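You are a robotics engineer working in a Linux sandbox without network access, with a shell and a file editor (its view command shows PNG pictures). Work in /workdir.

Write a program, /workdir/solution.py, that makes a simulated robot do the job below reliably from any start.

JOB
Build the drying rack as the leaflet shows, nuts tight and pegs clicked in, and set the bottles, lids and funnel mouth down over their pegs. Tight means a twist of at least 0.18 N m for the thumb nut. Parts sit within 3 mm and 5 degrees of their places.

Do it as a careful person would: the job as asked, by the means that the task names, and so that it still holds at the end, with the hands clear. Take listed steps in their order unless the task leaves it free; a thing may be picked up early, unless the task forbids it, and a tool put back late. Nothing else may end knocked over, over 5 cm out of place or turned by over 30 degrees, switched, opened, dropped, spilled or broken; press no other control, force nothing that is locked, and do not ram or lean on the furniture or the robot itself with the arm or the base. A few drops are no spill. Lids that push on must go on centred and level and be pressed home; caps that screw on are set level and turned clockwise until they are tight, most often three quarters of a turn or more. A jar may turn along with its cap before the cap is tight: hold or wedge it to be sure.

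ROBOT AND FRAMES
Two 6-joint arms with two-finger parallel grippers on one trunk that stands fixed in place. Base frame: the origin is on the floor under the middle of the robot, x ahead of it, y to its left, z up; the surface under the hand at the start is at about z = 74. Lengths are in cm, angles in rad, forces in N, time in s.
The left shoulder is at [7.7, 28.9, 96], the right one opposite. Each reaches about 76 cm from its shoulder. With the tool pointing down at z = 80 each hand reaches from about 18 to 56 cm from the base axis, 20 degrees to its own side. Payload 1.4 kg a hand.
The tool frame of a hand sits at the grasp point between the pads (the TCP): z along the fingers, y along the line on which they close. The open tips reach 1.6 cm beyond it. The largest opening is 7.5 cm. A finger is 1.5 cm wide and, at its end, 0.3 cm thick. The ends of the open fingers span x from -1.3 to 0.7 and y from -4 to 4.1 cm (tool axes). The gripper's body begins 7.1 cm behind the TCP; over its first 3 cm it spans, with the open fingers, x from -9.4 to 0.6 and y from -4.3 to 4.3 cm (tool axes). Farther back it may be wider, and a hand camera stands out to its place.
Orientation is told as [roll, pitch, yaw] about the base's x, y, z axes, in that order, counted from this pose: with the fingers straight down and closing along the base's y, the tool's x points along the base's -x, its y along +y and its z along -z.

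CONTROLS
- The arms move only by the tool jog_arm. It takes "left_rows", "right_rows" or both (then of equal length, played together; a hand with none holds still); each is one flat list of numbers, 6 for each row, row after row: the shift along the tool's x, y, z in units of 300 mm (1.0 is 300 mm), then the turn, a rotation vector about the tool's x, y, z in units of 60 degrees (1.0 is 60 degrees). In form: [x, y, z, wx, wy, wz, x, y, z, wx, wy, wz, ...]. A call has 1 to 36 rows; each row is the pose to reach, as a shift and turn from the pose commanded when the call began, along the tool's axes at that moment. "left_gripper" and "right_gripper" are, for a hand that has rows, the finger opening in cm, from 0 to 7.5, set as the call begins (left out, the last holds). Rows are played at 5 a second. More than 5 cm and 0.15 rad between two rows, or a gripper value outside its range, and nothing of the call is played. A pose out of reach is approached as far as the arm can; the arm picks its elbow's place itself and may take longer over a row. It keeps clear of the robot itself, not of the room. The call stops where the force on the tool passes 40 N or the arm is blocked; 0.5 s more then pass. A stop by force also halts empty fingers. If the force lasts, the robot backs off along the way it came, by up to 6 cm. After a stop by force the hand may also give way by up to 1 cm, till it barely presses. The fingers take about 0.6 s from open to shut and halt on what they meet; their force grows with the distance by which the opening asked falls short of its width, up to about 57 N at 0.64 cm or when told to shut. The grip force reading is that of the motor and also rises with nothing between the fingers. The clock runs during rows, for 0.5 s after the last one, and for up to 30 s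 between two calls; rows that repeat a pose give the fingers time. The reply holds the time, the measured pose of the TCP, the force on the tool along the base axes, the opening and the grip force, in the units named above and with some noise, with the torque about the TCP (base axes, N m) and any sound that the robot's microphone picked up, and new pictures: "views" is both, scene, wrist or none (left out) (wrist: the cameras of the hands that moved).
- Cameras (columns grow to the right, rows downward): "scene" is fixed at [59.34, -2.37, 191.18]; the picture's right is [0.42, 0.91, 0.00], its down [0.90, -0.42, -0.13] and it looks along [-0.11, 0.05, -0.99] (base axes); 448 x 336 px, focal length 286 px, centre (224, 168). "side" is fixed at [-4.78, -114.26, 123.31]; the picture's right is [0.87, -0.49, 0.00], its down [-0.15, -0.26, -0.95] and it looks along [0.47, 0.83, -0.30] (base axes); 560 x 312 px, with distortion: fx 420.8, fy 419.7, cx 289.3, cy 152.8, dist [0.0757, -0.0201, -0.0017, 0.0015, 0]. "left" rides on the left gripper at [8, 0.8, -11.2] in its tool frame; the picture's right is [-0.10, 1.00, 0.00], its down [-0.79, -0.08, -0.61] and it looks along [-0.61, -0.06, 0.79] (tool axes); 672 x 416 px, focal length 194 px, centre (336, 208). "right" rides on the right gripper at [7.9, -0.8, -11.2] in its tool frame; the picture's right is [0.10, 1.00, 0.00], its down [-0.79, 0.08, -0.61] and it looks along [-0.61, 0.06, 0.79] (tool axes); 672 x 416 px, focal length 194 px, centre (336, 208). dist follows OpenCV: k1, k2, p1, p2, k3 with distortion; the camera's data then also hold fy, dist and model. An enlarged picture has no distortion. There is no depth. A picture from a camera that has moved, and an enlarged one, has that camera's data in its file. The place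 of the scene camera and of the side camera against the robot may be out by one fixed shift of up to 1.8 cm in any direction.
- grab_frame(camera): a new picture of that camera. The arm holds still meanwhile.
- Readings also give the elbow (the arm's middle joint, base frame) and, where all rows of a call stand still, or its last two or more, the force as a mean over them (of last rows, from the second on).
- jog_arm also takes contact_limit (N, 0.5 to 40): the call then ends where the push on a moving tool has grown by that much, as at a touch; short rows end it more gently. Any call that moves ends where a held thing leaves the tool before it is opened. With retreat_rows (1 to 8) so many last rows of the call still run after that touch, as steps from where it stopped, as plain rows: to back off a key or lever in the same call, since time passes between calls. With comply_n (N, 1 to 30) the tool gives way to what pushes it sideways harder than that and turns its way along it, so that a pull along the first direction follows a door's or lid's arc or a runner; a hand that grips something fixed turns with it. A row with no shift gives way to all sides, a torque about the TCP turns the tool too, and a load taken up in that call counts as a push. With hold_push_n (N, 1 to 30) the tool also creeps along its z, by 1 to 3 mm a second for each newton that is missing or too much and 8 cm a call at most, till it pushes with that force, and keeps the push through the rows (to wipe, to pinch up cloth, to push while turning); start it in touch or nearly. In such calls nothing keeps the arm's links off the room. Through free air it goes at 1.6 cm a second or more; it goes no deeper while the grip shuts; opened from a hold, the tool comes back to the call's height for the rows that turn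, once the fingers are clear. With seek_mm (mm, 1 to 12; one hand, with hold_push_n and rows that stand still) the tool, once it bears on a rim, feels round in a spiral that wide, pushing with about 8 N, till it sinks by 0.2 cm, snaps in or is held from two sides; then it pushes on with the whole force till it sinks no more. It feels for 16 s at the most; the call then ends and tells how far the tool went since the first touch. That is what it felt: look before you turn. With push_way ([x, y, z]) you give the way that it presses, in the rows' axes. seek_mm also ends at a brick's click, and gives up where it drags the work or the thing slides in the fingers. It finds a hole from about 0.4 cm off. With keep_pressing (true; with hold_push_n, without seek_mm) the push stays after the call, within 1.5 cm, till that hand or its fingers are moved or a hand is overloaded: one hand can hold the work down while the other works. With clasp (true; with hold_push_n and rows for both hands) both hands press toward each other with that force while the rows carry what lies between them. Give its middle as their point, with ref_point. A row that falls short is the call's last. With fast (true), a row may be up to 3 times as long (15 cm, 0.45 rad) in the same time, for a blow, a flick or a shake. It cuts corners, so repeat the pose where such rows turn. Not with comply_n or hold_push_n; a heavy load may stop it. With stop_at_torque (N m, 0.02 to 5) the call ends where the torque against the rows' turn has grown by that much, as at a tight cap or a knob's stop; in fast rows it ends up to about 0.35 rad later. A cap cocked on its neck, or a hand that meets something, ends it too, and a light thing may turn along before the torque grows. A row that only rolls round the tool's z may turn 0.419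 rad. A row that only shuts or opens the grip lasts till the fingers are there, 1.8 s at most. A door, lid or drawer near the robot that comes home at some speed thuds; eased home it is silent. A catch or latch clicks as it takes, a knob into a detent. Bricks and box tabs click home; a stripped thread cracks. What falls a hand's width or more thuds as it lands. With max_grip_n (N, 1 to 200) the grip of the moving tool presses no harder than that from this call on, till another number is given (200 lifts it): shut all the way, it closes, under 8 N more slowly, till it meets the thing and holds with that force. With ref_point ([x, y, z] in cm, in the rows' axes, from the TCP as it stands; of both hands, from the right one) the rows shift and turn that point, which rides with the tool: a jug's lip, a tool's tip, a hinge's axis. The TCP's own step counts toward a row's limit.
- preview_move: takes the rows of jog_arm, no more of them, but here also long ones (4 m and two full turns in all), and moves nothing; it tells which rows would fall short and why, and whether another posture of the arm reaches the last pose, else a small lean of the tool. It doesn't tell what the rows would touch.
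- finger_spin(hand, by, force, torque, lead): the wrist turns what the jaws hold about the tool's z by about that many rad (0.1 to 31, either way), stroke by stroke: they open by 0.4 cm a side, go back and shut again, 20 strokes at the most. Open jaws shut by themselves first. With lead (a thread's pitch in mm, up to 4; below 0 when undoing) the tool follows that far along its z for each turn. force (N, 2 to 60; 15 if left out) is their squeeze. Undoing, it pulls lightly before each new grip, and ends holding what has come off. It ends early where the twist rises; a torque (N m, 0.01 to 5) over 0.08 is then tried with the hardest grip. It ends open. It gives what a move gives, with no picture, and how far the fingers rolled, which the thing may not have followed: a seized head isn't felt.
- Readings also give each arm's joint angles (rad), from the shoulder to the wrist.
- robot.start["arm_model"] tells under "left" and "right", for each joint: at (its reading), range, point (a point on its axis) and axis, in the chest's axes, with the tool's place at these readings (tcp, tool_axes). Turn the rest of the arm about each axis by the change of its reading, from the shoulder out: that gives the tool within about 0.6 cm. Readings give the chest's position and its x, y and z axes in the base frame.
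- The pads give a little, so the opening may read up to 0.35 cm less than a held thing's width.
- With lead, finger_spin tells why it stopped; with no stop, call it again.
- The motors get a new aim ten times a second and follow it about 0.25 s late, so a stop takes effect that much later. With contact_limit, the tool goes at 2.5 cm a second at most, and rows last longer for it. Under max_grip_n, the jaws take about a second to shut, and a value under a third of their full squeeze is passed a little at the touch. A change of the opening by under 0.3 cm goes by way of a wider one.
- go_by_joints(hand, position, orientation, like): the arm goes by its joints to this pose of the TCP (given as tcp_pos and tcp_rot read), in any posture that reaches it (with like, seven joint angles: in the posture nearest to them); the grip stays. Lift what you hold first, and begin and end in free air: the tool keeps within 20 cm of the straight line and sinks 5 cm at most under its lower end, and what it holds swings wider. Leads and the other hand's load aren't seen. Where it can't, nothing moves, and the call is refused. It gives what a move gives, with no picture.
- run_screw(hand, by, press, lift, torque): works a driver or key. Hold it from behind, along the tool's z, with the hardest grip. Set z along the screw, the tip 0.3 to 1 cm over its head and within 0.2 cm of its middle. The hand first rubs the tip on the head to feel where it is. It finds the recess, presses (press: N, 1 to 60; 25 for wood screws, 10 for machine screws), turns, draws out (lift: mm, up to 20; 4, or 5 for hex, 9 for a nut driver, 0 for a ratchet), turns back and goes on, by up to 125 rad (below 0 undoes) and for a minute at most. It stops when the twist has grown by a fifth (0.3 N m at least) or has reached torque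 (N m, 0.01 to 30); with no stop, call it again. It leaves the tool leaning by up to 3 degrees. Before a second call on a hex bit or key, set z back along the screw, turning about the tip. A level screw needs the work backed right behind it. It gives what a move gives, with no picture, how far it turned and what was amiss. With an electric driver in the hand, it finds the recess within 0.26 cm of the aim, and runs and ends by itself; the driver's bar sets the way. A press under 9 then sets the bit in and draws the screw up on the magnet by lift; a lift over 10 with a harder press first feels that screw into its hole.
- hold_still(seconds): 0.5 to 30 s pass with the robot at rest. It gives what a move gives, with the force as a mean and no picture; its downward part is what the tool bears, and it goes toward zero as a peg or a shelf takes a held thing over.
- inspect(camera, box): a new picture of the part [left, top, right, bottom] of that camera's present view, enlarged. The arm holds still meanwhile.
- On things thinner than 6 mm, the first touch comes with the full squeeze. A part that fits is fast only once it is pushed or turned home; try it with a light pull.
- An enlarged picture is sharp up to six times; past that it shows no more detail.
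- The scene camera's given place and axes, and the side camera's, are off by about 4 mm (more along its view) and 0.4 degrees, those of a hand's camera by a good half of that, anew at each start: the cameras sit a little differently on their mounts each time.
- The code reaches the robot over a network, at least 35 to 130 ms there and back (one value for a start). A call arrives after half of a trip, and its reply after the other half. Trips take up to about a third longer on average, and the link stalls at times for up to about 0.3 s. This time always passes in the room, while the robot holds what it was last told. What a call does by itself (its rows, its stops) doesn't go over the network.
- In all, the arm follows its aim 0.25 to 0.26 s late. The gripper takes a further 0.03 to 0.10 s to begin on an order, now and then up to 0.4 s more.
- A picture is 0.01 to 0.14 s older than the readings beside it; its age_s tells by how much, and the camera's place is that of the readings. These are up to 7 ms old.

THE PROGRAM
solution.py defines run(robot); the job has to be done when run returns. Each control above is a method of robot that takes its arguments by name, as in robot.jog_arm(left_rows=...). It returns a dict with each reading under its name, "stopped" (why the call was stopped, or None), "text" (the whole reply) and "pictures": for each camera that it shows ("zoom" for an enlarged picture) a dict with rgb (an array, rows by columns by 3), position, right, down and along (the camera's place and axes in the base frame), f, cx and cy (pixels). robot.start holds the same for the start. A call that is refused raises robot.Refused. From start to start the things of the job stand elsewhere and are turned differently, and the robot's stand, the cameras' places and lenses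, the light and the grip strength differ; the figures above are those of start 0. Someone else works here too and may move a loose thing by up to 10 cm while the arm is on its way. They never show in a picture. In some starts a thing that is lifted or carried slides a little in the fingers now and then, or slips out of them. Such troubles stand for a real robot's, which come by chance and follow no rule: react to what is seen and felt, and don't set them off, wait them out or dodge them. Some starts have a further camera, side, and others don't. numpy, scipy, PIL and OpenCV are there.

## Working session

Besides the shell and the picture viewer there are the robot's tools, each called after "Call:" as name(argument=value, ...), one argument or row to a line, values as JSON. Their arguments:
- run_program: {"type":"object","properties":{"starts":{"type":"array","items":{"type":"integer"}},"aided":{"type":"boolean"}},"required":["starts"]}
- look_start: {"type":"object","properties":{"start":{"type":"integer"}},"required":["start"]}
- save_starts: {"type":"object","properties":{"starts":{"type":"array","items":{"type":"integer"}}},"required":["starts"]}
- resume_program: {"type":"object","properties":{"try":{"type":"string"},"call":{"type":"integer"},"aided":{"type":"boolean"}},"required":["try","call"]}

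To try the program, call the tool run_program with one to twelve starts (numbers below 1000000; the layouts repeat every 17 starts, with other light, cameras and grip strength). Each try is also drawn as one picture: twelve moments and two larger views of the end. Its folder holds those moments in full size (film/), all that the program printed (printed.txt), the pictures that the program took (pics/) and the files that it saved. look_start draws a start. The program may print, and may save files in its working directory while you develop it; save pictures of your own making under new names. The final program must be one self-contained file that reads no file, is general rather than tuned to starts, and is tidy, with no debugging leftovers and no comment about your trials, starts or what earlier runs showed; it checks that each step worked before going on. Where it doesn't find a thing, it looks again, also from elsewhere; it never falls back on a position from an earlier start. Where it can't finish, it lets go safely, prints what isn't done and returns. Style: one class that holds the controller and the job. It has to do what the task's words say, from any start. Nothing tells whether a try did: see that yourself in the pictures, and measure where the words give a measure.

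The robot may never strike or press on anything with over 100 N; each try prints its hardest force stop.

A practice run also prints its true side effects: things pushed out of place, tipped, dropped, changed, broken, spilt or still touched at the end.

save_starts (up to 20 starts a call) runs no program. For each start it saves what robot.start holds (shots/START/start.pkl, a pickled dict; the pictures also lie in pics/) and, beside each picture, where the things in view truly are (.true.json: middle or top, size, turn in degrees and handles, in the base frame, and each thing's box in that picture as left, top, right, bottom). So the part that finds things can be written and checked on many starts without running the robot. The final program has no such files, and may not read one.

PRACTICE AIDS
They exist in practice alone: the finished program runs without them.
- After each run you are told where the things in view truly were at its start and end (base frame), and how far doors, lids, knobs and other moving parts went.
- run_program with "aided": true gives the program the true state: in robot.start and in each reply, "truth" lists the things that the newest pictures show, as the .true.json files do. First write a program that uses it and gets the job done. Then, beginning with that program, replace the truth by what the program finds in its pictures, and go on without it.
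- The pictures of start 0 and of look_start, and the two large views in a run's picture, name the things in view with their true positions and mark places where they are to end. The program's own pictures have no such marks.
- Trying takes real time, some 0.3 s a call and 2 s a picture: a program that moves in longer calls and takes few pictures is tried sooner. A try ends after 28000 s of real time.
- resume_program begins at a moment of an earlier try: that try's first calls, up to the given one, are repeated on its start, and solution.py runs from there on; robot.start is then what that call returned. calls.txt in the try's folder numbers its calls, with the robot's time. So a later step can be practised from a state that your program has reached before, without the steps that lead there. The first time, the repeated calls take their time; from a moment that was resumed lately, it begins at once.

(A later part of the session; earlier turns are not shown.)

```bash
cd /workdir; cat src/40_vision* src/45_calib*
```

```text
    # ------------------------------------------------------------------ fitting shapes to pictures

    def eye(self, view):
        """The pose of the camera that took a picture: its axes are right, down and along."""
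        if view.arm is None:
            return nudged(view.told, self.scene_error)
        tool = self.footing(view.arm) @ self.forward(view.arm.name, view.joints + view.arm.offsets)
        return tool @ nudged(np.eye(4), view.arm.mount) @ view.arm.camera

    def keep(self, picture, arm=None):
        """A picture, with what is needed to tell later from where it was taken."""
        axes = Rotation.from_matrix(np.c_[picture["right"], picture["down"], picture["along"]]).as_matrix()
        view = Record(arm=arm, told=frame(picture["position"], axes), focal=picture["f"], rgb=picture["rgb"],
                      centre=np.array([picture["cx"], picture["cy"]]), size=np.array(picture["rgb"].shape[1::-1]))
        if arm is not None:
            view.joints = self.true_joints(arm, arm.joints) - arm.offsets
        view.eye = self.eye(view)
        view.hands = [piece for other in self.arms.values() if arm is None or arm is other
                      for piece in self.hand_pieces(invert(view.eye) @ self.tool(other), other.gap)]
        return view

    def look(self, arm=None, points=None, box=None):
        """A new picture from a hand's camera or the scene camera, enlarged round the points or to a box."""
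        name = "scene" if arm is None else arm.name
        lens = self.lenses[name]
        if points is not None:
            if arm is not None:
                lens.joints = self.true_joints(arm, arm.joints) - arm.offsets
            lens.eye = self.eye(lens)
            pixels = np.clip(self.project(lens, points)[0], 0, lens.size)
            half = lens.size / 2 * np.clip((np.ptp(pixels, axis=0) / lens.size).max(), 0.2, 1)
            middle = np.clip((pixels.min(0) + pixels.max(0)) / 2, half, lens.size - half)
            box = np.r_[middle - half, middle + half].round() if half[0] < 0.45 * lens.size[0] else None
        for _ in range(4):
            if box is None:
                view = self.keep(self.read(self.robot.grab_frame(camera=name))["pictures"][name], arm)
            else:
                view = self.keep(self.read(self.robot.inspect(camera=name, box=[int(edge) for edge in box]))["pictures"]["zoom"], arm)
            if arm is None:
                break
            before, arm.lens_place = arm.lens_place, carry(invert(self.forward(name, arm.joints)), view.told[:3, 3])
            if np.linalg.norm(arm.lens_place - before) < 0.17:
                break
            self.log("unsteady", arm.lens_place - before)
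            self.read(self.robot.hold_still(seconds=0.6))
        return view

    @staticmethod
    def project(view, points):
        """The pixels at which points appear, and their depths."""
        local = (points - view.eye[:3, 3]) @ view.eye[:3, :3]
        return view.focal * local[..., :2] / np.maximum(local[..., 2:], 1e-3) + view.centre, local[..., 2]

    @staticmethod
    def rays(view, pixels):
        flat = (np.asarray(pixels, float) - view.centre) / view.focal
        return unit(np.concatenate([flat, np.ones(flat.shape[:-1] + (1,))], -1)) @ view.eye[:3, :3].T

    def on_plane(self, view, pixels, height):
        """Where the rays through pixels come to a height."""
        rays, origin = self.rays(view, pixels), view.eye[:3, 3]
        return origin + rays * ((height - origin[2]) / np.minimum(rays[..., 2:], -1e-3))

    @staticmethod
    def hides(piece, pose, origin, points, margin=0.0, reach=0.995):
        """Which sight lines from origin to the points run into a piece before this share of their length."""
        origin, ways = (origin - pose[:3, 3]) @ pose[:3, :3], (points - origin) @ pose[:3, :3]
        way = piece.middle - origin
        hidden = (ways @ way) ** 2 > (way @ way - (piece.radius + 2 * margin) ** 2) * (ways ** 2).sum(1)
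        if hidden.any():
            slopes = ways[hidden] @ piece.planes[:, :3].T + 1e-12
            shares = (margin - piece.planes[:, 3] - piece.planes[:, :3] @ origin) / slopes
            enter, leave = np.where(slopes < 0, shares, 0).max(1), np.where(slopes > 0, shares, np.inf).min(1)
            hidden[hidden] = (enter < leave) & (enter < reach)
        return hidden

    @staticmethod
    def hand_pieces(tool, gap):
        """The pieces of a hand with their poses."""
        fingers = [tool @ frame([0, side * gap / 2, 0], np.diag([1, side, 1])) for side in (1, -1)]
        return list(itertools.product(FINGER, fingers)) + [(PALM, tool), (WRIST, tool)]

    def covered(self, view, points, thing=None):
        """Which points are out of a picture, or behind the hand or another known thing."""
        pixels, depths = self.project(view, points)
        hidden = (depths < 2) | (pixels < 4).any(1) | (pixels > view.size - 4).any(1)
        origin, pieces = view.eye[:3, 3], []
        if hidden.all():
            return hidden
        sights = unit(points[~hidden] - origin)
        for other in self.things:
            if other is not thing and other.pose is not None:
                form = SHAPES[other.kind]
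                way = other.pose[:3, :3] @ form.middle + other.pose[:3, 3] - origin
                if (sights @ way).max() ** 2 > way @ way - form.bound ** 2:
                    pieces += [(piece, other.pose, 0.0) for piece in form.pieces]
        pieces += [(piece, view.eye @ pose, 0.1 if view.arm else 0.8) for piece, pose in view.hands]
        for piece, pose, margin in pieces:
            if not hidden.all():
                hidden[~hidden] = self.hides(piece, pose, origin, points[~hidden], margin, 0.97)
        return hidden

    def outline(self, form, pose, view, count=110):
        """Points on the outline of a shape and on its holes, the outward way at each, and its tint."""
        origin = carry(invert(pose), view.eye[:3, 3])
        edges, normals = [], []
        for piece in form.pieces:
            facing = (piece.planes[:, :3] @ origin + piece.planes[:, 3] > 0)[piece.sides]
            rim = facing[:, 0] != facing[:, 1]
            edges.append(piece.edges[rim])
            normals.append(piece.planes[piece.sides[rim], :3].sum(1))
        edges, normals = np.vstack(edges), np.vstack(normals)
        runs = edges[:, 1] - edges[:, 0]
        marks = np.r_[0, np.cumsum(np.linalg.norm(runs, axis=1))]
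        share, index = np.modf(np.interp((np.arange(count) + 0.5) / count * marks[-1], marks, np.arange(len(marks))))
        index = index.astype(int)
        points = edges[index, 0] + share[:, None] * runs[index]
        outward = unit(np.cross(runs[index], points - origin))
        outward *= np.sign((outward * normals[index]).sum(1))[:, None]
        free = points[:, 2] > form.crisp_above
        for piece in form.pieces:
            free &= ~self.hides(piece, np.eye(4), origin, points + 0.03 * outward, reach=np.inf)
        points, outward = points[free], outward[free]
        tints = np.tile(form.tint, (len(points), 1))
        if len(form.holes) and origin[2] > form.holes[0, 2]:
            ring = circle(14 if len(form.holes) > 1 else 24)
            rims = (form.holes[:, None, :3] + form.holes[:, None, 3:] * ring).reshape(-1, 3)
            spokes = np.tile(ring, (len(form.holes), 1))
            inward = unit(np.cross(np.cross(UP, spokes), rims - origin))
            inward *= -np.sign((inward * spokes).sum(1))[:, None]
            free = np.all([~self.hides(piece, np.eye(4), origin, rims + 0.03 * UP) for piece in form.pieces], 0)
            points, outward = np.vstack([points, rims[free]]), np.vstack([outward, inward[free]])
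            tints = np.vstack([tints, np.ones((free.sum(), 3))])
        return carry(pose, points), outward @ pose[:3, :3].T, tints

    @staticmethod
    def sample(view, pixels, step):
        """The colours at pixels, blurred to suit this step between them."""
        places = (pixels - 0.5).reshape(len(pixels), -1, 2)
        low = np.clip(places.min((0, 1)) - 2 * step - 2, 0, view.size - 2).astype(int)
        high = np.clip(places.max((0, 1)) + 2 * step + 3, low + 2, view.size).astype(int)
        patch = cv2.GaussianBlur(view.rgb[low[1]:high[1], low[0]:high[0]].astype(np.float32), (0, 0), 0.6 * step)
        colours = cv2.remap(patch, (places - low).astype(np.float32), None, cv2.INTER_CUBIC, None, cv2.BORDER_REPLICATE)
        return np.maximum(colours, 0).reshape(pixels.shape[:-1] + (3,))

    def probe(self, thing, pose, view, doubt, slack=0.0, lenient=0.0):
        """Looks across a thing's outline as far as its pose is in doubt.

        Gives for each point how it moves across with the pose, and how much each place across looks
        like the thing's edge, both in steps that suit the doubt.
        """
        points, outward, tints = self.outline(SHAPES[thing.kind], pose, view)
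        shown = ~self.covered(view, points, thing)
        if shown.sum() < 6:
            return None
        points, outward, tints = points[shown], outward[shown], tints[shown]
        pixels = self.project(view, points)[0]
        tangents = unit(self.project(view, points + 1e-3 * np.cross(outward, unit(points - view.eye[:3, 3])))[0] - pixels)
        moved = self.project(view, points + 1e-3 * outward)[0] - pixels
        normals = unit(moved - (moved * tangents).sum(1, keepdims=True) * tangents)
        gains = (moved * normals).sum(1, keepdims=True) * 1e3 * outward
        slopes = np.hstack([gains, np.cross(points - pose[:3, 3], gains)])
        spreads = np.sqrt(((slopes @ doubt) * slopes).sum(1))
        step = max(0.75, np.sort(spreads)[len(spreads) * 4 // 5] / 6, slack * np.linalg.norm(gains, axis=1).mean())
        across, beside = np.arange(-18, 19)[:, None, None] * step, np.array([-1.3, 0, 1.3])[:, None] * step
        strips = self.sample(view, pixels[:, None, None] + across * normals[:, None, None] + beside * tangents[:, None, None], step)
        slant, strips = np.linalg.norm(strips[:, 4:-4, 2] - strips[:, 4:-4, 0], axis=2), strips.mean(2)
        contrast = np.linalg.norm(strips[:, 4:-2] - strips[:, 2:-4], axis=2)
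        logs = np.log(strips + 12)
        fitting = np.clip(((logs[:, :-6] - logs[:, 6:]) * tints[:, None]).sum(2), 0, 1)
        pale = np.clip(1.6 - 4 * np.ptp(logs[:, :-6], axis=2), 0, 1) * np.clip(strips[:, :-6].mean(2) / 30 - 2, 0, 1)
        fitting = np.maximum(np.where(tints.any(1, keepdims=True), fitting, pale), lenient)
        faint = 14 - lenient * np.clip(9 - 0.06 * strips[:, 4:-4].mean(2), 0, 9)
        before, middle, after = contrast[:, :-2], contrast[:, 1:-1], contrast[:, 2:]
        scores = ((middle > before) & (middle >= after)) * middle ** 2 / (middle ** 2 + faint ** 2 + slant ** 2) * fitting[:, 1:-1]
        places = np.arange(-14, 15) + 0.5 * (after - before) / np.maximum(2 * middle - before - after, 1e-6)
        return Record(slopes=slopes / step, spreads=spreads / step, scores=scores, step=step,
                      places=np.where(scores > 0, places, 0), points=points, pixels=pixels, normals=normals)

    def locate(self, thing, guess, doubt, views, rounds=4, slack=0.025, lenient=0.0):
        """Fits a thing's pose to pictures. Doubt is the covariance of the guess, as a step of nudged.

        Gives the pose, what the pictures alone tell of it (an inverse covariance), the share of the
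        outline that lies on fitting edges, and the number of outline points in sight.
        """
        pose, prior, search = guess, np.linalg.inv(doubt), doubt
        for count in range(rounds):
            probes = [probe for probe in (self.probe(thing, pose, view, search, slack, lenient) for view in views) if probe]
            if not probes:
                return Record(pose=guess, told=np.zeros((6, 6)), score=0.0, points=0)
            slopes, scores, places = (np.vstack([getattr(probe, name) for probe in probes])
                                      for name in ("slopes", "scores", "places"))
            rows, gone = np.arange(len(scores)), difference(pose, guess)
            step = np.zeros(6)
            if count < rounds - 1:
                smooth = np.pad(cv2.GaussianBlur(scores, (9, 1), 1.3) * 3.2, ((0, 0), (1, 1)))
                few = rows[::1 + len(rows) // 200]
                for narrowing in (1.0, 0.3):
                    steps = step + narrowing * DICE @ np.linalg.cholesky(search).T
                    columns = np.clip(steps @ slopes[few].T + 15.5, 0, 30).astype(int)
                    merit = smooth.take(few * 31 + columns).mean(1)
                    step = steps[np.argmax(merit - 0.012 * (((gone + steps) @ prior) * (gone + steps)).sum(1))]
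            for width in (2.0, 1.3, 0.9, 0.9):
                misses = places - (slopes @ step)[:, None]
                likely = scores * np.exp(-0.5 * (misses / width) ** 2)
                best = likely.argmax(1)
                weights = likely[rows, best]
                told = slopes.T @ (slopes * weights[:, None])
                step = step + np.linalg.solve(told + prior, slopes.T @ (weights * misses[rows, best]) - prior @ (gone + step))
            pose = nudged(pose, step)
            search = np.linalg.inv(told / 150 + np.linalg.inv(search) * 1.5)
        return Record(pose=pose, told=told, score=weights.mean(), points=len(rows), probes=probes, misses=misses[rows, best],
                      weights=weights)

    # ------------------------------------------------------------------ landmarks and calibration

    def top_view(self, view, height):
        """A picture laid flat on the grid at this height, and where it shows anything."""
        lens = np.array([[view.focal, 0, view.centre[0] - 0.5], [0, view.focal, view.centre[1] - 0.5], [0, 0, 1]])
        cells = np.c_[[0, CELL, 0], [CELL, 0, 0], np.r_[GRID[0, 0], height] - view.eye[:3, 3]]
        colours = cv2.warpPerspective(cv2.GaussianBlur(view.rgb, (0, 0), 0.7), lens @ view.eye[:3, :3].T @ cells,
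                                      GRID.shape[1::-1], None, cv2.INTER_LINEAR | cv2.WARP_INVERSE_MAP, cv2.BORDER_REPLICATE)
        coarse = GRID[2::4, 2::4]
        points = np.dstack([coarse, np.full(coarse.shape[:2], height + 1)]).reshape(-1, 3)
        shown = (~self.covered(view, points) & (self.project(view, points)[1] < (60 if view.arm else 200)))
        shown = cv2.erode(shown.reshape(coarse.shape[:2]).astype(np.uint8), np.ones((2, 2), np.uint8))
        return colours.astype(np.float32), np.kron(shown, np.ones((4, 4), np.float32))

    def find_landmark(self, kind, views, height):
        """Searches the pictures of one camera pose for the pan, the deck or the block. Gives its pose or None."""
        form, thing, best = SHAPES[kind], Record(kind=kind, pose=None), None
        colours, shown = self.top_view(views[0], TABLE + 2)
        tint = cv2.resize(np.log(colours + 12) @ form.tint.astype(np.float32), None, None, 0.5, 0.5, cv2.INTER_AREA)
        shown, half = shown[::2, ::2], form.corners[:, :2].max(0)
        offsets = np.stack(np.meshgrid(*[np.arange(-42, 43) * 2 * CELL] * 2, indexing="ij"), -1)
        yaws, merits = np.arange(-90, 90, 7.5) * DEG, []
        for yaw in yaws:
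            beyond = (np.abs(offsets @ turn(yaw * UP)[:2, :2]) - half).max(-1)
            zones = [(beyond < 0) & (beyond > -2.5), (beyond > 0.5) & (beyond < 2.5)]
            inner, outer = (cv2.filter2D(tint, -1, (zone / zone.sum()).astype(np.float32)) for zone in zones)
            merits.append((inner - outer) * shown)
        for row, column in peaks(np.max(merits, 0), 8, 4, 0.1):
            yaw = yaws[np.argmax([merit[row, column] for merit in merits])]
            for flip in (0, np.pi) if len(form.holes) else (0,):
                guess = level(*GRID[2 * row, 2 * column], height, yaw + flip)
                fit = self.locate(thing, guess, spread(0.7, 0.01, 0.2, 0.07), views[:1], 5)
                fit = self.locate(thing, fit.pose, spread(0.3, 0.01, 0.3, 0.01), views)
                if fit.points > 60 and fit.score > 0.45 and (best is None or fit.score > best.score):
                    best = fit
        return best and level(*best.pose[:2, 3], height, yaw_of(best.pose))

    def sight_fingertips(self, arm, views):
        """Finds how a hand's camera sits on its mount, from pictures that show the open fingers."""
        things, self.things = self.things, []
        views = [Record(**{**vars(view), "eye": arm.camera, "hands": []}) for view in views]
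        fit = self.locate(Record(kind="fingertips"), np.eye(4), swung(spread(0.2, 0.004), arm.camera, np.eye(4)), views, 5, 0.015)
        self.log("fingertips", fit.score, fit.points, difference(fit.pose, np.eye(4)) * [1, 1, 1, 57, 57, 57])
        self.things = things
        if self.merit(fit) > 0.35:
            arm.camera = invert(fit.pose) @ arm.camera

    def sight_landmarks(self, views, shift, spin):
        """Where the landmarks appear from one camera pose, which is in doubt by a shift and a spin."""
        sightings, eye = [], views[0].eye
        for thing in self.things:
            if thing.kind in LANDMARK_HEIGHTS:
                fit = self.locate(thing, thing.pose, swung(spread(shift, spin), eye, thing.pose), views[:1], 6)
                fit = self.locate(thing, fit.pose, swung(spread(0.15, 0.003), eye, thing.pose), views)
                if fit.points > 50 and fit.score > 0.5:
                    doubt = np.linalg.inv(fit.told / 4 + 1e-4 * np.eye(6))
                    doubt += swung(spread(0.03, 0.12 * DEG if views[0].arm else 0), eye, thing.pose)
                    sightings.append(Record(view=views[0], thing=thing, seen=invert(eye) @ fit.pose,
                                            weight=np.linalg.inv(np.linalg.cholesky(doubt))))
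        return sightings

    def calibrate(self, sightings):
        """Fits the joints' offsets, the cameras' mounts and the landmarks' poses to the sightings."""
        marks = [thing for thing in self.things if thing.kind in LANDMARK_HEIGHTS]
        poses, arms = [mark.pose for mark in marks], list(self.arms.values())
        of_arm = np.r_[np.array([0.6, 0.6, 1.3, 2.0, 2.0, 2.3]) * DEG, 1.2, 0.4, 0.5, 0.3 * DEG, 0.35 * DEG, 1e-5,
                       [0.04] * 3, [0.25 * DEG] * 3]
        spreads = np.r_[[0.9] * 3, [0.35 * DEG] * 3, of_arm, of_arm, np.tile([3, 3, 0.02, 0.001, 0.001, 0.1], len(marks))]
        groups = [(arm, [one for one in sightings if one.view.arm is arm]) for arm in [None] + arms]

        def misfit(values):
            blocks = (values * spreads).reshape(-1, 6)
            self.scene_error = blocks[0]
            for arm, block in zip(arms, (blocks[1:4], blocks[4:7])):
                arm.offsets, arm.base, arm.mount = block
            for mark, pose, step in zip(marks, poses, blocks[7:]):
                mark.pose = nudged(pose, step)
            misses = [values]
            for arm, group in groups:
                if group:
                    eyes = self.eye(Record(arm=arm, joints=np.array([one.view.joints for one in group])) if arm else group[0].view)
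                    steps = difference(eyes @ [one.seen for one in group], np.array([one.thing.pose for one in group]))
                    steps = np.einsum("nij,nj->ni", [one.weight for one in group], steps)
                    misses.append((steps / (1 + (steps ** 2).sum(1, keepdims=True) / 30) ** 0.35).ravel())
            return np.concatenate(misses)

        known = np.concatenate([self.scene_error] + [np.r_[arm.offsets, arm.base, arm.mount] for arm in arms]
                               + [np.zeros(6 * len(marks))])
        return misfit(least_squares(misfit, known / spreads, method="lm", xtol=1e-4, ftol=1e-4).x)
```

```bash
cd /workdir; cat src/50_find* src/55_survey*
```

```text
    # ------------------------------------------------------------------ finding the loose parts

    def overview(self, views, height):
        """The mean over pictures, on the grid at a height, of the colours' logarithms and of pale fine detail."""
        logs, detail, count = np.zeros(GRID.shape[:2] + (3,), np.float32), 0.0, 0.0
        for view in views:
            colours, shown = self.top_view(view, height)
            flat = cv2.log(colours + 12)
            red, green, blue = cv2.split(flat)
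            pale = (np.maximum(np.abs(red - green), np.abs(blue - green)) < 0.25) & (green > 4.1)
            corners = np.sqrt(np.maximum(cv2.cornerMinEigenVal(green, 7, 3), 0))
            detail = detail + shown * corners / (corners + 0.03) * cv2.blur(pale.astype(np.float32), (5, 5))
            logs, count = logs + flat * shown[..., None], count + shown
        logs = (logs + 0.01 * np.median(logs[count > 0] / count[count > 0, None], axis=0)) / (count[..., None] + 0.01)
        return logs.astype(np.float32), detail / (count + 0.4), count

    def seeds(self, kind, overview):
        """The places that look most like a part of this kind, best first."""
        logs, detail, count = overview
        form = SHAPES[kind]
        if form.tint.any():
            tint = logs @ form.tint.astype(np.float32)
            reach = int(max(form.radius, form.length / 2) / CELL + 5)
            around = cv2.morphologyEx(cv2.blur(tint, (3, 3)), cv2.MORPH_OPEN, np.ones((2 * reach + 1,) * 2, np.uint8))
            evidence = cv2.GaussianBlur(tint - around, (0, 0), 0.6 * max(form.radius, form.length / 3) / CELL) * (count > 0)
        else:
            evidence = cv2.GaussianBlur(detail, (0, 0), 2.0)
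        return [GRID[row, column] for row, column in peaks(evidence, 5, 60, 0.25)]

    def taken(self, point, margin):
        """Whether a point lies in a known thing, or this near to one."""
        return self.clearance(point[None], self.obstacles())[0] < margin

    @staticmethod
    def attitudes(kind, place, floors, usual):
        """The usual or the other ways in which a part may rest with its bulge over a place, with their doubts."""
        form, steady = SHAPES[kind], spread(0.7, 0.012, 0.15, 1e-3)
        lying = [(pose @ frame((form.length / 2 - BULGES[kind]) * UP), spread(0.6, 0.06, 0.3, 0.15))
                 for pose in lying_poses(kind, place, np.mean(floors), 12)]
        upright = [(level(*place, floor), steady) for floor in floors]
        upturned = [(along(np.r_[place, floor + form.length], -UP), steady) for floor in floors if kind in ("nut", "lid", "bottle")]
        if kind == "bottle":
            return lying[:1] if usual else upright + upturned + lying[1:]
        return upright if usual else lying + upturned

    def best_views(self, views, point, count, thing=None):
        """The pictures that show a point sharpest, one from each camera pose."""
        chosen, points = {}, point + 1.2 * circle(6) + 1.2 * UP
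        for view in sorted(views, key=lambda view: np.linalg.norm(view.eye[:3, 3] - point) / view.focal):
            place = view.eye[:3, 3].round().tobytes()
            if place not in chosen and len(chosen) < count and self.covered(view, points, thing).mean() < 0.4:
                chosen[place] = view
        return list(chosen.values())

    def try_part(self, thing, guesses, views):
        """The best fit of a part from several guesses with their doubts."""
        if len(guesses) > 2:
            first = [self.locate(thing, pose, doubt, views[:3], 2, 0.07) for pose, doubt in guesses]
            guesses = [(first[index].pose, guesses[index][1]) for index in np.argsort([-self.merit(fit) for fit in first])[:3]]
        return max((self.locate(thing, pose, doubt, views, 4, 0.07) for pose, doubt in guesses), key=self.merit)

    @staticmethod
    def merit(fit):
        return fit.score * fit.points / (fit.points + 25)

    @staticmethod
    def flipped(kind, pose):
        """A part end for end in the same place."""
        return pose @ frame(SHAPES[kind].length * UP, turn([np.pi, 0, 0]))

    def polish(self, thing, fit, floors, views):
        """Tries whether a part fits better a little aside, or end for end."""
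        if fit.pose[2, 2] > 0.7:
            doubt = spread(0.25, 0.012, 0.12, 1e-3)
            poses = [level(*(fit.pose[:2, 3] + offset[:2]), floor) for floor in floors for offset in 0.6 * circle(5)]
        else:
            doubt = spread(0.25, 0.04)
            poses = [pose @ frame(shift * UP) for pose in (fit.pose, self.flipped(thing.kind, fit.pose)) for shift in (-0.8, 0, 0.8)]
        return max([fit] + [self.locate(thing, pose, doubt, views, 3, 0.07) for pose in poses], key=self.merit)

    def candidate(self, kind, place, floors, usual, views):
        """The part of a kind that best fits the pictures near a place, with its merit."""
        thing = Record(kind=kind, pose=None, state="loose")
        shown = self.best_views(views, np.r_[place, floors[-1] + 1], 5)
        fit = self.try_part(thing, self.attitudes(kind, place, floors, usual), shown)
        if self.merit(fit) > 0.4 * SURE[kind]:
            fit = self.polish(thing, fit, floors, shown)
        thing.pose, thing.merit = fit.pose, self.merit(fit) - 0.04 * (not usual) - 0.04 * (fit.pose[2, 2] < -0.7)
        if kind == "long peg" and abs(fit.pose[2, 2]) < 0.5:  # a bare edge fits a lying peg too, but equally well further along
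            slid = [self.locate(thing, fit.pose @ frame(shift * UP), spread(0.1, 0.02), shown, 2, 0.07) for shift in (-3, 3)]
            thing.merit -= max(0.0, 1.3 * max(map(self.merit, slid)) - 0.5 * thing.merit)
        thing.merit -= 0.15 * sum(other == kind and np.linalg.norm(point - fit.pose[:3, 3]) < 2 for other, point in self.empty_places)
        self.log(kind, usual, place, fit.pose[:3, 3], fit.pose[:3, 2], len(shown), fit.points, round(self.merit(fit), 2), round(thing.merit, 2))
        return thing

    def missing(self, kind):
        return COUNTS[kind] - sum(thing.kind == kind for thing in self.things)

    def find_parts(self, kind, views, overviews):
        """Adds the parts of a kind that are not yet known to the known things."""
        tops, doubtful = self.relief()[0], []
        for overview, usual in itertools.product(overviews, (True, False)):
            for place in self.seeds(kind, overview)[:30 if usual else 16]:
                top = float(tops[tuple(((place - GRID[0, 0]) / CELL).round().astype(int))])
                floors = (TABLE, TABLE + 0.6) if overview is overviews[0] else (top,)
                if self.missing(kind) and (top > TABLE + 1.5) == (len(floors) == 1) and top < TABLE + 3.2 \
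                        and not self.taken(np.r_[place, floors[0] + 1.3], 0.2):
                    thing = self.candidate(kind, place, floors, usual, views)
                    (self.things if usual and thing.merit > SURE[kind] else doubtful).append(thing)
        for thing in sorted(doubtful, key=lambda thing: -thing.merit):
            if self.missing(kind) and thing.merit > 0.6 * SURE[kind] and not self.taken(carry(thing.pose, BULGES[kind] * UP), 0.0):
                self.things.append(thing)

    def find_all_parts(self, views):
        enlarged = [view for view in views if view.focal > 1.5 * self.lenses[view.arm.name if view.arm else "scene"].focal]
        overviews = [self.overview(enlarged, TABLE + height) for height in (1.3, 3.6)]
        for kind in COUNTS:
            self.find_parts(kind, views, overviews)

    def obstacles(self, *left_out):
        return [(piece, thing.pose) for thing in self.things if all(thing is not other for other in left_out)
                for piece in SHAPES[thing.kind].pieces]

    @staticmethod
    def clearance(points, obstacles, far=3.0):
        """About how far each point keeps from the obstacles, up to far."""
        flat = points.reshape(-1, 3)
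        least, low, high = np.full(len(flat), far), flat.min(0), flat.max(0)
        for piece, pose in obstacles:
            middle, reach = pose[:3, :3] @ piece.middle + pose[:3, 3], piece.radius + far
            if (middle > low - reach).all() and (middle < high + reach).all():
                near = np.flatnonzero(((flat - middle) ** 2).sum(1) < reach ** 2)
                local = (flat[near] - pose[:3, 3]) @ pose[:3, :3]
                least[near] = np.minimum(least[near], (local @ piece.planes[:, :3].T + piece.planes[:, 3]).max(1))
        return least.reshape(points.shape[:-1])

    # ------------------------------------------------------------------ looking the table over

    def scene_pictures(self, middle):
        """Enlarged pictures of the scene camera that cover the table round a point."""
        corners = np.array(list(itertools.product((-15, 15), (-15, 15), (0,))))
        return [self.look(None, middle + [x, y, 0] + corners) for x, y in itertools.product((-12, 14), (-42, -14, 14, 42))]

    def hand_pictures(self, arm):
        """A wide picture of a hand's camera, and two enlarged ones of the half that the hand leaves free."""
        return [self.look(arm)] + [self.look(arm, box=[left, 20, left + 336, 228]) for left in (15, 321)]

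    def tour(self, arm, middle):
        """The pictures that a hand takes at its stations, which differ a little from round to round."""
        side, groups = SIDE[arm.name], []
        for ahead, beside, height, yaw, tilt in np.array(STATIONS) + (0, 1, -1)[self.rounds % 3] * np.array([2, 4, 0, 25, 0]):
            place = [max(middle[0] + ahead, 26), middle[1] + side * beside, height]
            tools = frame(place, turn(side * yaw * DEG * UP) @ turn(np.arange(tilt, 50, 5)[:, None] * [0, -DEG, 0]) @ FINGERS_DOWN)
            joints, room = self.inverse(arm.name, tools)
            if (room > 0.08).any():
                self.follow(arm, [joints[room > 0.08][0]], grip=7.5, rest=4)
                groups.append(self.hand_pictures(arm))
        self.park(arm)
        return groups

    def find_leaflet(self, views, overview):
        """The leaflet, known by the plan that is printed on it. It stands somewhere behind the pan."""
        plan, fits = Record(kind="plan", pose=None), []
        green = cv2.GaussianBlur(overview[0] @ SHAPES["deck"].tint.astype(np.float32), (0, 0), 10)
        behind = GRID - self.pan.pose[:2, 3]
        for row, column in peaks(green * (behind[..., 0] > 12) * (np.abs(behind[..., 1]) < 30), 16, 3, 0.1):
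            place = np.r_[GRID[row, column], TABLE]
            shown = self.best_views(views, place + [-1, 0, 4], 5)
            fits += [self.locate(plan, level(*(place + [back, 10.2, 0])), spread(1.8, 1e-3, 1e-3, 0.12), shown, 6, 0.1)
                     for back in (-3, -7)]
        fit = max(fits, key=self.merit, default=None)
        self.log("leaflet", [round(self.merit(one), 2) for one in fits], fit and fit.pose[:3, 3] - self.pan.pose[:3, 3])
        if fit is not None and self.merit(fit) > 0.4:
            self.things.append(Record(kind="leaflet", state="fixed", pose=fit.pose))
        else:
            self.things.append(Record(kind="leaflet", state="fixed", pose=level(*(self.pan.pose[:3, 3] + [16, 0, 0]))))

    def look_round(self, middle):
        """Pictures of the table round a point, in groups by the camera's pose."""
        groups = [[self.look()] + self.scene_pictures(middle)]
        for arm in self.arms.values():
            groups += self.tour(arm, middle)
        self.rounds += 1
        return groups

    def search(self, kind, groups, height):
        """The pose of the pan, the deck or the block in the first group of pictures that shows it, or None."""
        return next((pose for pose in (self.find_landmark(kind, group, height) for group in groups) if pose is not None), None)

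    def survey(self):
        """Calibrates the arms and the cameras, and finds everything on the table."""
        for arm in self.arms.values():
            self.follow(arm, [PARKED * [SIDE[arm.name], 1, 1, 1, 1, 1]], grip=0.3)
        self.things = self.things[:1]
        pose = self.search("pan", [[self.look()]], TABLE)
        if pose is None:
            pose = self.search("pan", self.look_round(np.array([45, 0, TABLE])), TABLE)
        if pose is None:
            raise Mishap("the pan was not found")
        self.pan = Record(kind="pan", state="placed", pose=pose)
        self.things.append(self.pan)
        groups = self.look_round(pose[:3, 3])
        views = sum(groups, [])
        for arm in self.arms.values():
            self.sight_fingertips(arm, [view for view in views if view.arm is arm])
        for view in views:
            view.eye = self.eye(view)
        deck, block = (Record(kind=kind, state="loose", pose=self.search(kind, groups, LANDMARK_HEIGHTS[kind])) for kind in TRAYS)
        if deck.pose is None:
            raise Mishap("the deck was not found")
        self.things += [thing for thing in (deck, block) if thing.pose is not None]
        for shift, spin in ((1.0, 2.5 * DEG), (0.3, 0.4 * DEG)):
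            sightings = [one for group in groups for one in self.sight_landmarks(
                group[:1] if shift == 1 and group[0].arm else group, *((shift, spin) if group[0].arm else (0.3, 0.003)))]
            misses = self.calibrate(sightings)
            self.log("calibrated", len(sightings), np.sqrt((misses ** 2).mean()), [np.degrees(arm.offsets) for arm in self.arms.values()])
            for view in views:
                view.eye = self.eye(view)
        self.things += [Record(kind="tray", state="fixed", pose=level(*carry(thing.pose, TRAYS[thing.kind])[:2], TABLE, yaw_of(thing.pose)))
                        for thing in self.things if thing.kind in TRAYS]
        self.things += [Record(kind="stud", state="placed", pose=self.pan.pose @ frame(hole)) for hole in STUD_HOLES]
        self.find_leaflet(views, self.overview([view for group in groups for view in group[1:]], TABLE + 1.3))
        self.views = views
        self.find_all_parts(views)
        self.deck = deck
        self.save("survey")

    def move_rack(self, step):
        for thing in self.things:
            if thing.state in ("started", "placed"):
                thing.pose = step @ thing.pose

    def find_again(self, thing, groups):
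        """The pose of the pan, the deck or the block, where it was or elsewhere."""
        views = [view for group in groups for view in (group[:1] if group[0].arm else group[1:])]
        fit = self.locate(thing, thing.pose, spread(0.5, 0.002, 0.05, 0.02), views, 5, 0.07)
        self.log("again", thing.kind, self.merit(fit), difference(fit.pose, thing.pose))
        if self.merit(fit) > 0.25:
            return fit.pose
        things, self.things = self.things, [other for other in self.things if other.state == "fixed"]
        pose, self.things = self.search(thing.kind, groups, thing.pose[2, 3]), things
        if pose is None and thing.kind != "block":
            raise Mishap(f"the {thing.kind} was not found")
        return thing.pose if pose is None else pose @ level(0, 0, 0, np.pi * (thing.kind == "pan" and pose[0, 1] * thing.pose[0, 1] < 0))

    def take_stock(self):
        """Looks the table over again, and finds anew all that is not fast on the rack."""
        if self.deck is None:
            return
        groups = self.look_round(self.pan.pose[:3, 3])
        views = sum(groups, [])
        self.things = [thing for thing in self.things if thing.kind not in COUNTS or thing.state != "loose"]
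        base = self.deck if self.deck.state == "placed" else self.pan
        self.move_rack(self.find_again(base, groups) @ invert(base.pose))
        for thing in self.things:
            if thing.state == "loose":
                thing.pose = self.find_again(thing, groups)
            elif thing.kind in COVERS:
                fit = self.locate(thing, thing.pose, spread(0.2, 0.03), self.best_views(views, thing.pose[:3, 3] + 1.5 * UP, 5, thing), 4, 0.07)
                self.log("still there", thing.kind, self.merit(fit), fit.points)
                thing.state = "loose" if fit.points > 100 and self.merit(fit) < 0.5 * SURE[thing.kind] else "placed"
        self.things = [thing for thing in self.things if thing.kind not in COUNTS or thing.state != "loose"]
        self.views = views
        self.find_all_parts(views)
        self.save(f"stock{self.rounds}")
```

```bash
cd /workdir; cat src/60_plan*
```

```text
    # ------------------------------------------------------------------ planning

    def relief(self, thing=None, *places):
        """The height on the grid of all but a thing and the pegs that it covers, widened by several margins."""
        heights, left_out = np.full(GRID.shape[:2], TABLE, np.float32), [thing]
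        if thing is not None and thing.kind in COVERS:
            left_out += [peg for place in places for peg in self.things
                         if "peg" in peg.kind and np.linalg.norm(peg.pose[:2, 3] - place[:2, 3]) < 1.5]
        for piece, pose in self.obstacles(*left_out):
            corners = (carry(pose, piece.corners)[:, :2] - GRID[0, 0]) / CELL
            (a, b), (c, d) = np.maximum(corners.min(0), 0).astype(int), np.maximum(corners.max(0) + 2, 1).astype(int)
            normals = piece.planes[:, :3] @ pose[:3, :3].T
            slants = np.where(np.abs(normals[:, 2]) < 1e-6, 1e-6, normals[:, 2])
            levels = (normals @ pose[:3, 3] - piece.planes[:, 3] + 0.02 - GRID[a:c, b:d] @ normals[:, :2].T) / slants
            top, bottom = np.where(slants > 0, levels, 999).min(-1), np.where(slants < 0, levels, 0).max(-1)
            heights[a:c, b:d] = np.maximum(heights[a:c, b:d], np.where(top > bottom, top - 0.02, 0))
        return {margin: cv2.dilate(heights, disc(margin)) for margin in (0, 0.25, 0.5, 1.0, 2.0)}

    @staticmethod
    def headroom(poses, points, relief, margins):
        """How far the points of each pose keep above the relief, for each margin."""
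        spots = carry(poses, points)
        rows, columns = (np.clip((spots[..., k] - GRID[0, 0, k]) / CELL + 0.5, 0, GRID.shape[k] - 1).astype(int) for k in (0, 1))
        return [(spots[..., 2] - relief[margin][rows, columns]).min(-1) for margin in margins]

    @staticmethod
    def both_fingers(points, gap):
        return np.vstack([(points + [0, gap / 2, 0]) * [1, side, 1] for side in (1, -1)])

    def grasps(self, kind):
        """The ways to pinch a part: the tool's pose in its frame, the width, the tilt and the drawbacks."""
        if kind not in self.grasp_sets:
            found, pieces = [], [(piece, np.eye(4)) for piece in SHAPES[kind].pieces]
            levels, _, backs = np.array(PROFILE[3::-1]).T
            for (low, high, radius), spot, tilt in itertools.product(BANDS[kind], PAD_SPOTS, TILTS):
                rotation = turn([0, -tilt, 0]) @ FINGERS_DOWN
                for height in np.linspace(low + 0.35, high - 0.25, 2 + int((high - low) / 1.3)):
                    x, _, z = (np.linspace(low - height, high - height, 80)[:, None] * rotation[2] + spot).T
                    contact = (high - low) * ((x < 0.52) & (z < 1.6) & (z > -1) & (x > np.interp(z, levels, backs))).mean()
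                    tool = frame(height * UP - rotation @ spot, rotation)
                    tool = frame(TAB) @ tool if kind == "deck" else tool
                    fingers = carry(tool, self.both_fingers(np.vstack([TIP_POINTS, ROOT_POINTS]), 2 * radius + 0.2))
                    if (contact > 0.45 and self.clearance(fingers, pieces).min() > 0
                            and self.clearance(carry(tool, BODY_POINTS), pieces).min() > 0.8):
                        cost = 1.5 * max(0, 1.4 - contact) + 0.5 * spot[2] ** 2 + 0.12 * abs(height - BULGES[kind])
                        found.append((tool, 2 * radius, tilt, cost))
                        if kind == "deck":
                            found.append((level(*2 * TAB, np.pi) @ tool, 2 * radius, tilt, cost))
            self.grasp_sets[kind] = [np.array(column) for column in zip(*found)]
        return self.grasp_sets[kind]

    def strain(self, arm, tools, widths, relief, play, rise):
        """How awkward and how tight each pose is for the hand, open by play beyond these widths."""
        costs = np.full(len(tools), np.inf)
        picked = np.flatnonzero((np.abs(tools[:, 2, 1]) < 0.3) & (tools[:, 2, 2] < -0.2))
        picked = picked[self.inverse(arm.name, tools[picked])[1] > -0.12] if len(picked) else picked
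        if not len(picked):
            return costs
        joints, room = self.joints_for(arm, tools[picked])
        room = np.minimum(room, self.joints_for(arm, raised(tools[picked], rise))[1] + 0.02)
        costs[picked] = np.where(room > 0.015, 4 * np.maximum(0.25 - room, 0) + 50 * np.maximum(0.06 - room, 0)
                                 + 0.15 * joints[:, 5] ** 2 + 0.4 * joints[:, 4] ** 2 + 1.5 * np.abs(tools[picked, 2, 1])
                                 + 0.4 * (1 + tools[picked, 2, 2]), np.inf)
        for width in np.unique(widths):
            picked = np.flatnonzero(np.isfinite(costs) & (widths == width))
            near, far = self.headroom(tools[picked], BODY_POINTS, relief, (1.0, 2.0))
            costs[picked] += np.where(near > 0.15, 3 * np.maximum(0.7 - near, 0) + 0.6 * (far < 1.2), np.inf)
            picked = picked[np.isfinite(costs[picked])]
            tips = np.vstack([self.both_fingers(TIP_POINTS, width + extra) for extra in (0, play)])
            least, near, far = self.headroom(tools[picked], tips, relief, (0.25, 0.5, 1.0))
            roots, = self.headroom(tools[picked], self.both_fingers(ROOT_POINTS, width + play), relief, (0.5,))
            costs[picked] += np.where((least > 0) & (roots > 0.2), 3 * np.maximum(0.45 - least, 0) + 10 * np.maximum(0.2 - least, 0)
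                                      + 0.7 * (near < 0) + 0.4 * (far < 0), np.inf)
        return costs

    def stances(self, arm, kind, pose, grasps, widths, relief, play, count=24):
        """The strain of each grasp on a part at a pose, for each spin about its axis, and these poses of the part."""
        if kind == "deck":
            poses = pose[None]
        else:
            poses = along(pose[:3, 3], pose[:3, 2])
            outward = np.arctan2(pose[1, 3] - 30 * SIDE[arm.name], pose[0, 3] - 6) * np.sign(pose[2, 2]) * (abs(pose[2, 2]) > 0.9)
            poses = poses @ frame(rotation=turn((outward + np.arange(count)[:, None] * 2 * np.pi / count) * UP))
        tools = (poses @ grasps[:, None]).reshape(-1, 4, 4)
        costs = self.strain(arm, tools, np.repeat(widths, len(poses)), relief, play, 7.5 if SHAPES[kind].length > 6 else 4.5)
        return costs.reshape(len(grasps), -1), poses

    def resting_places(self, kind, relief, lying):
        """Flat, roomy places where a part may be put down on its way, upright or lying."""
        form, floor, offsets = SHAPES[kind], relief[0], GRID - self.pan.pose[:2, 3]
        foot = disc(1.2 + (max(form.radius, form.length / 2) if lying else form.radius))
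        free = (cv2.dilate(floor, foot) - cv2.erode(floor, foot) < 0.05) & (floor < TABLE + 0.7)
        free &= (np.abs(offsets[..., 0] + 4) < 17) & (GRID[..., 0] > 21) & (np.abs(offsets[..., 1]) < 44)
        room = cv2.distanceTransform((floor < TABLE + 1).astype(np.uint8), cv2.DIST_L2, 3) * CELL
        room = free * (np.minimum(room, 8) - 0.01 * np.abs(offsets[..., 1]))
        poses = []
        for _ in range(10 if lying else 24):
            cell = np.unravel_index(room.argmax(), room.shape)
            if room[cell] > form.radius + 1.5:
                poses += lying_poses(kind, GRID[cell], floor[cell], 8) if lying else [level(*GRID[cell], floor[cell])]
                room[np.linalg.norm(GRID - GRID[cell], axis=-1) < (11 if lying else 6.5)] = 0
        return poses

    def plan(self, thing, goal, effort, holder=None):
        """The best next move of a part toward its goal: how to take it, and where to put it.

        With effort 1 it may be stood somewhere on its way, and with effort 2 also laid down, to be gripped anew.
        """
        kind, arms = thing.kind, list(self.arms.values())
        relief = self.relief(thing, thing.pose, goal)
        grasps, widths, tilts, drawbacks = self.grasps(kind)
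        if holder:
            grasps, widths = np.r_[grasps, invert(thing.grip)[None]], np.r_[widths, thing.width]
            tilts, drawbacks = np.r_[tilts, np.inf], np.r_[drawbacks, 0]

        def strains(pose, play, chosen=slice(None)):
            return np.array([self.stances(arm, kind, pose, grasps[chosen], widths[chosen], relief, play)[0].min(1) for arm in arms])

        if holder:
            starts = np.where(np.outer([arm is holder for arm in arms], tilts == np.inf), 0, np.inf)[None]
        else:
            starts = np.array([strains(thing.pose, WIDE), strains(thing.pose, NARROW) + 1])
        for failed in self.shunned:
            starts[:, list(SIDE).index(failed.arm.name)] += 0.8 * (np.abs(tilts - failed.tilt) < 10 * DEG)
        starts, onward = starts + drawbacks, strains(goal, NARROW)
        stops, places = np.zeros(onward.shape, int), [goal]
        if effort and np.isfinite(starts).any() and kind != "deck":
            rankings = [drawbacks, *starts.min(0), *(onward + drawbacks)]
            chosen = np.unique([np.where(tilts == tilt, ranking, np.inf).argmin() for tilt in np.unique(tilts) for ranking in rankings])
            places += [pose for lying in range(effort) for pose in self.resting_places(kind, relief, lying)]
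            costs = np.array([onward[:, chosen]] + [strains(pose, WIDE, chosen) + 0.8 * (pose[2, 2] < 0.9) for pose in places[1:]])
            for _ in range(3):
                rests = (costs + drawbacks[chosen] + onward[:, chosen]).min((1, 2)) + REGRIP
                totals = costs + np.r_[0, rests[1:]][:, None, None]
                onward[:, chosen], stops[:, chosen] = totals.min(0), totals.argmin(0)
        wide, hand, index = np.unravel_index((starts + onward).argmin(), starts.shape)
        move = Record(thing=thing, arm=arms[hand], cost=(starts + onward).min(), width=widths[index], play=(WIDE, NARROW)[wide],
                      grasp=grasps[index], tilt=tilts[index], final=stops[hand, index] == 0)
        for name, pose, play in (("start", thing.pose, move.play), ("end", places[stops[hand, index]], NARROW)):
            costs, poses = self.stances(move.arm, kind, pose, grasps[[index]], widths[[index]], relief, play)
            setattr(move, name, poses[costs.argmin()])
        return move

    def choose(self, things, goal, holder=None):
        """The best move of any of these parts, thinking harder while none is good. None if there is no move."""
        for effort, good in enumerate((4.5, 9.0, np.inf)):
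            move = min((self.plan(thing, goal, effort, holder) for thing in things), key=lambda move: move.cost)
            if move.cost < good:
                return move
        return None
```

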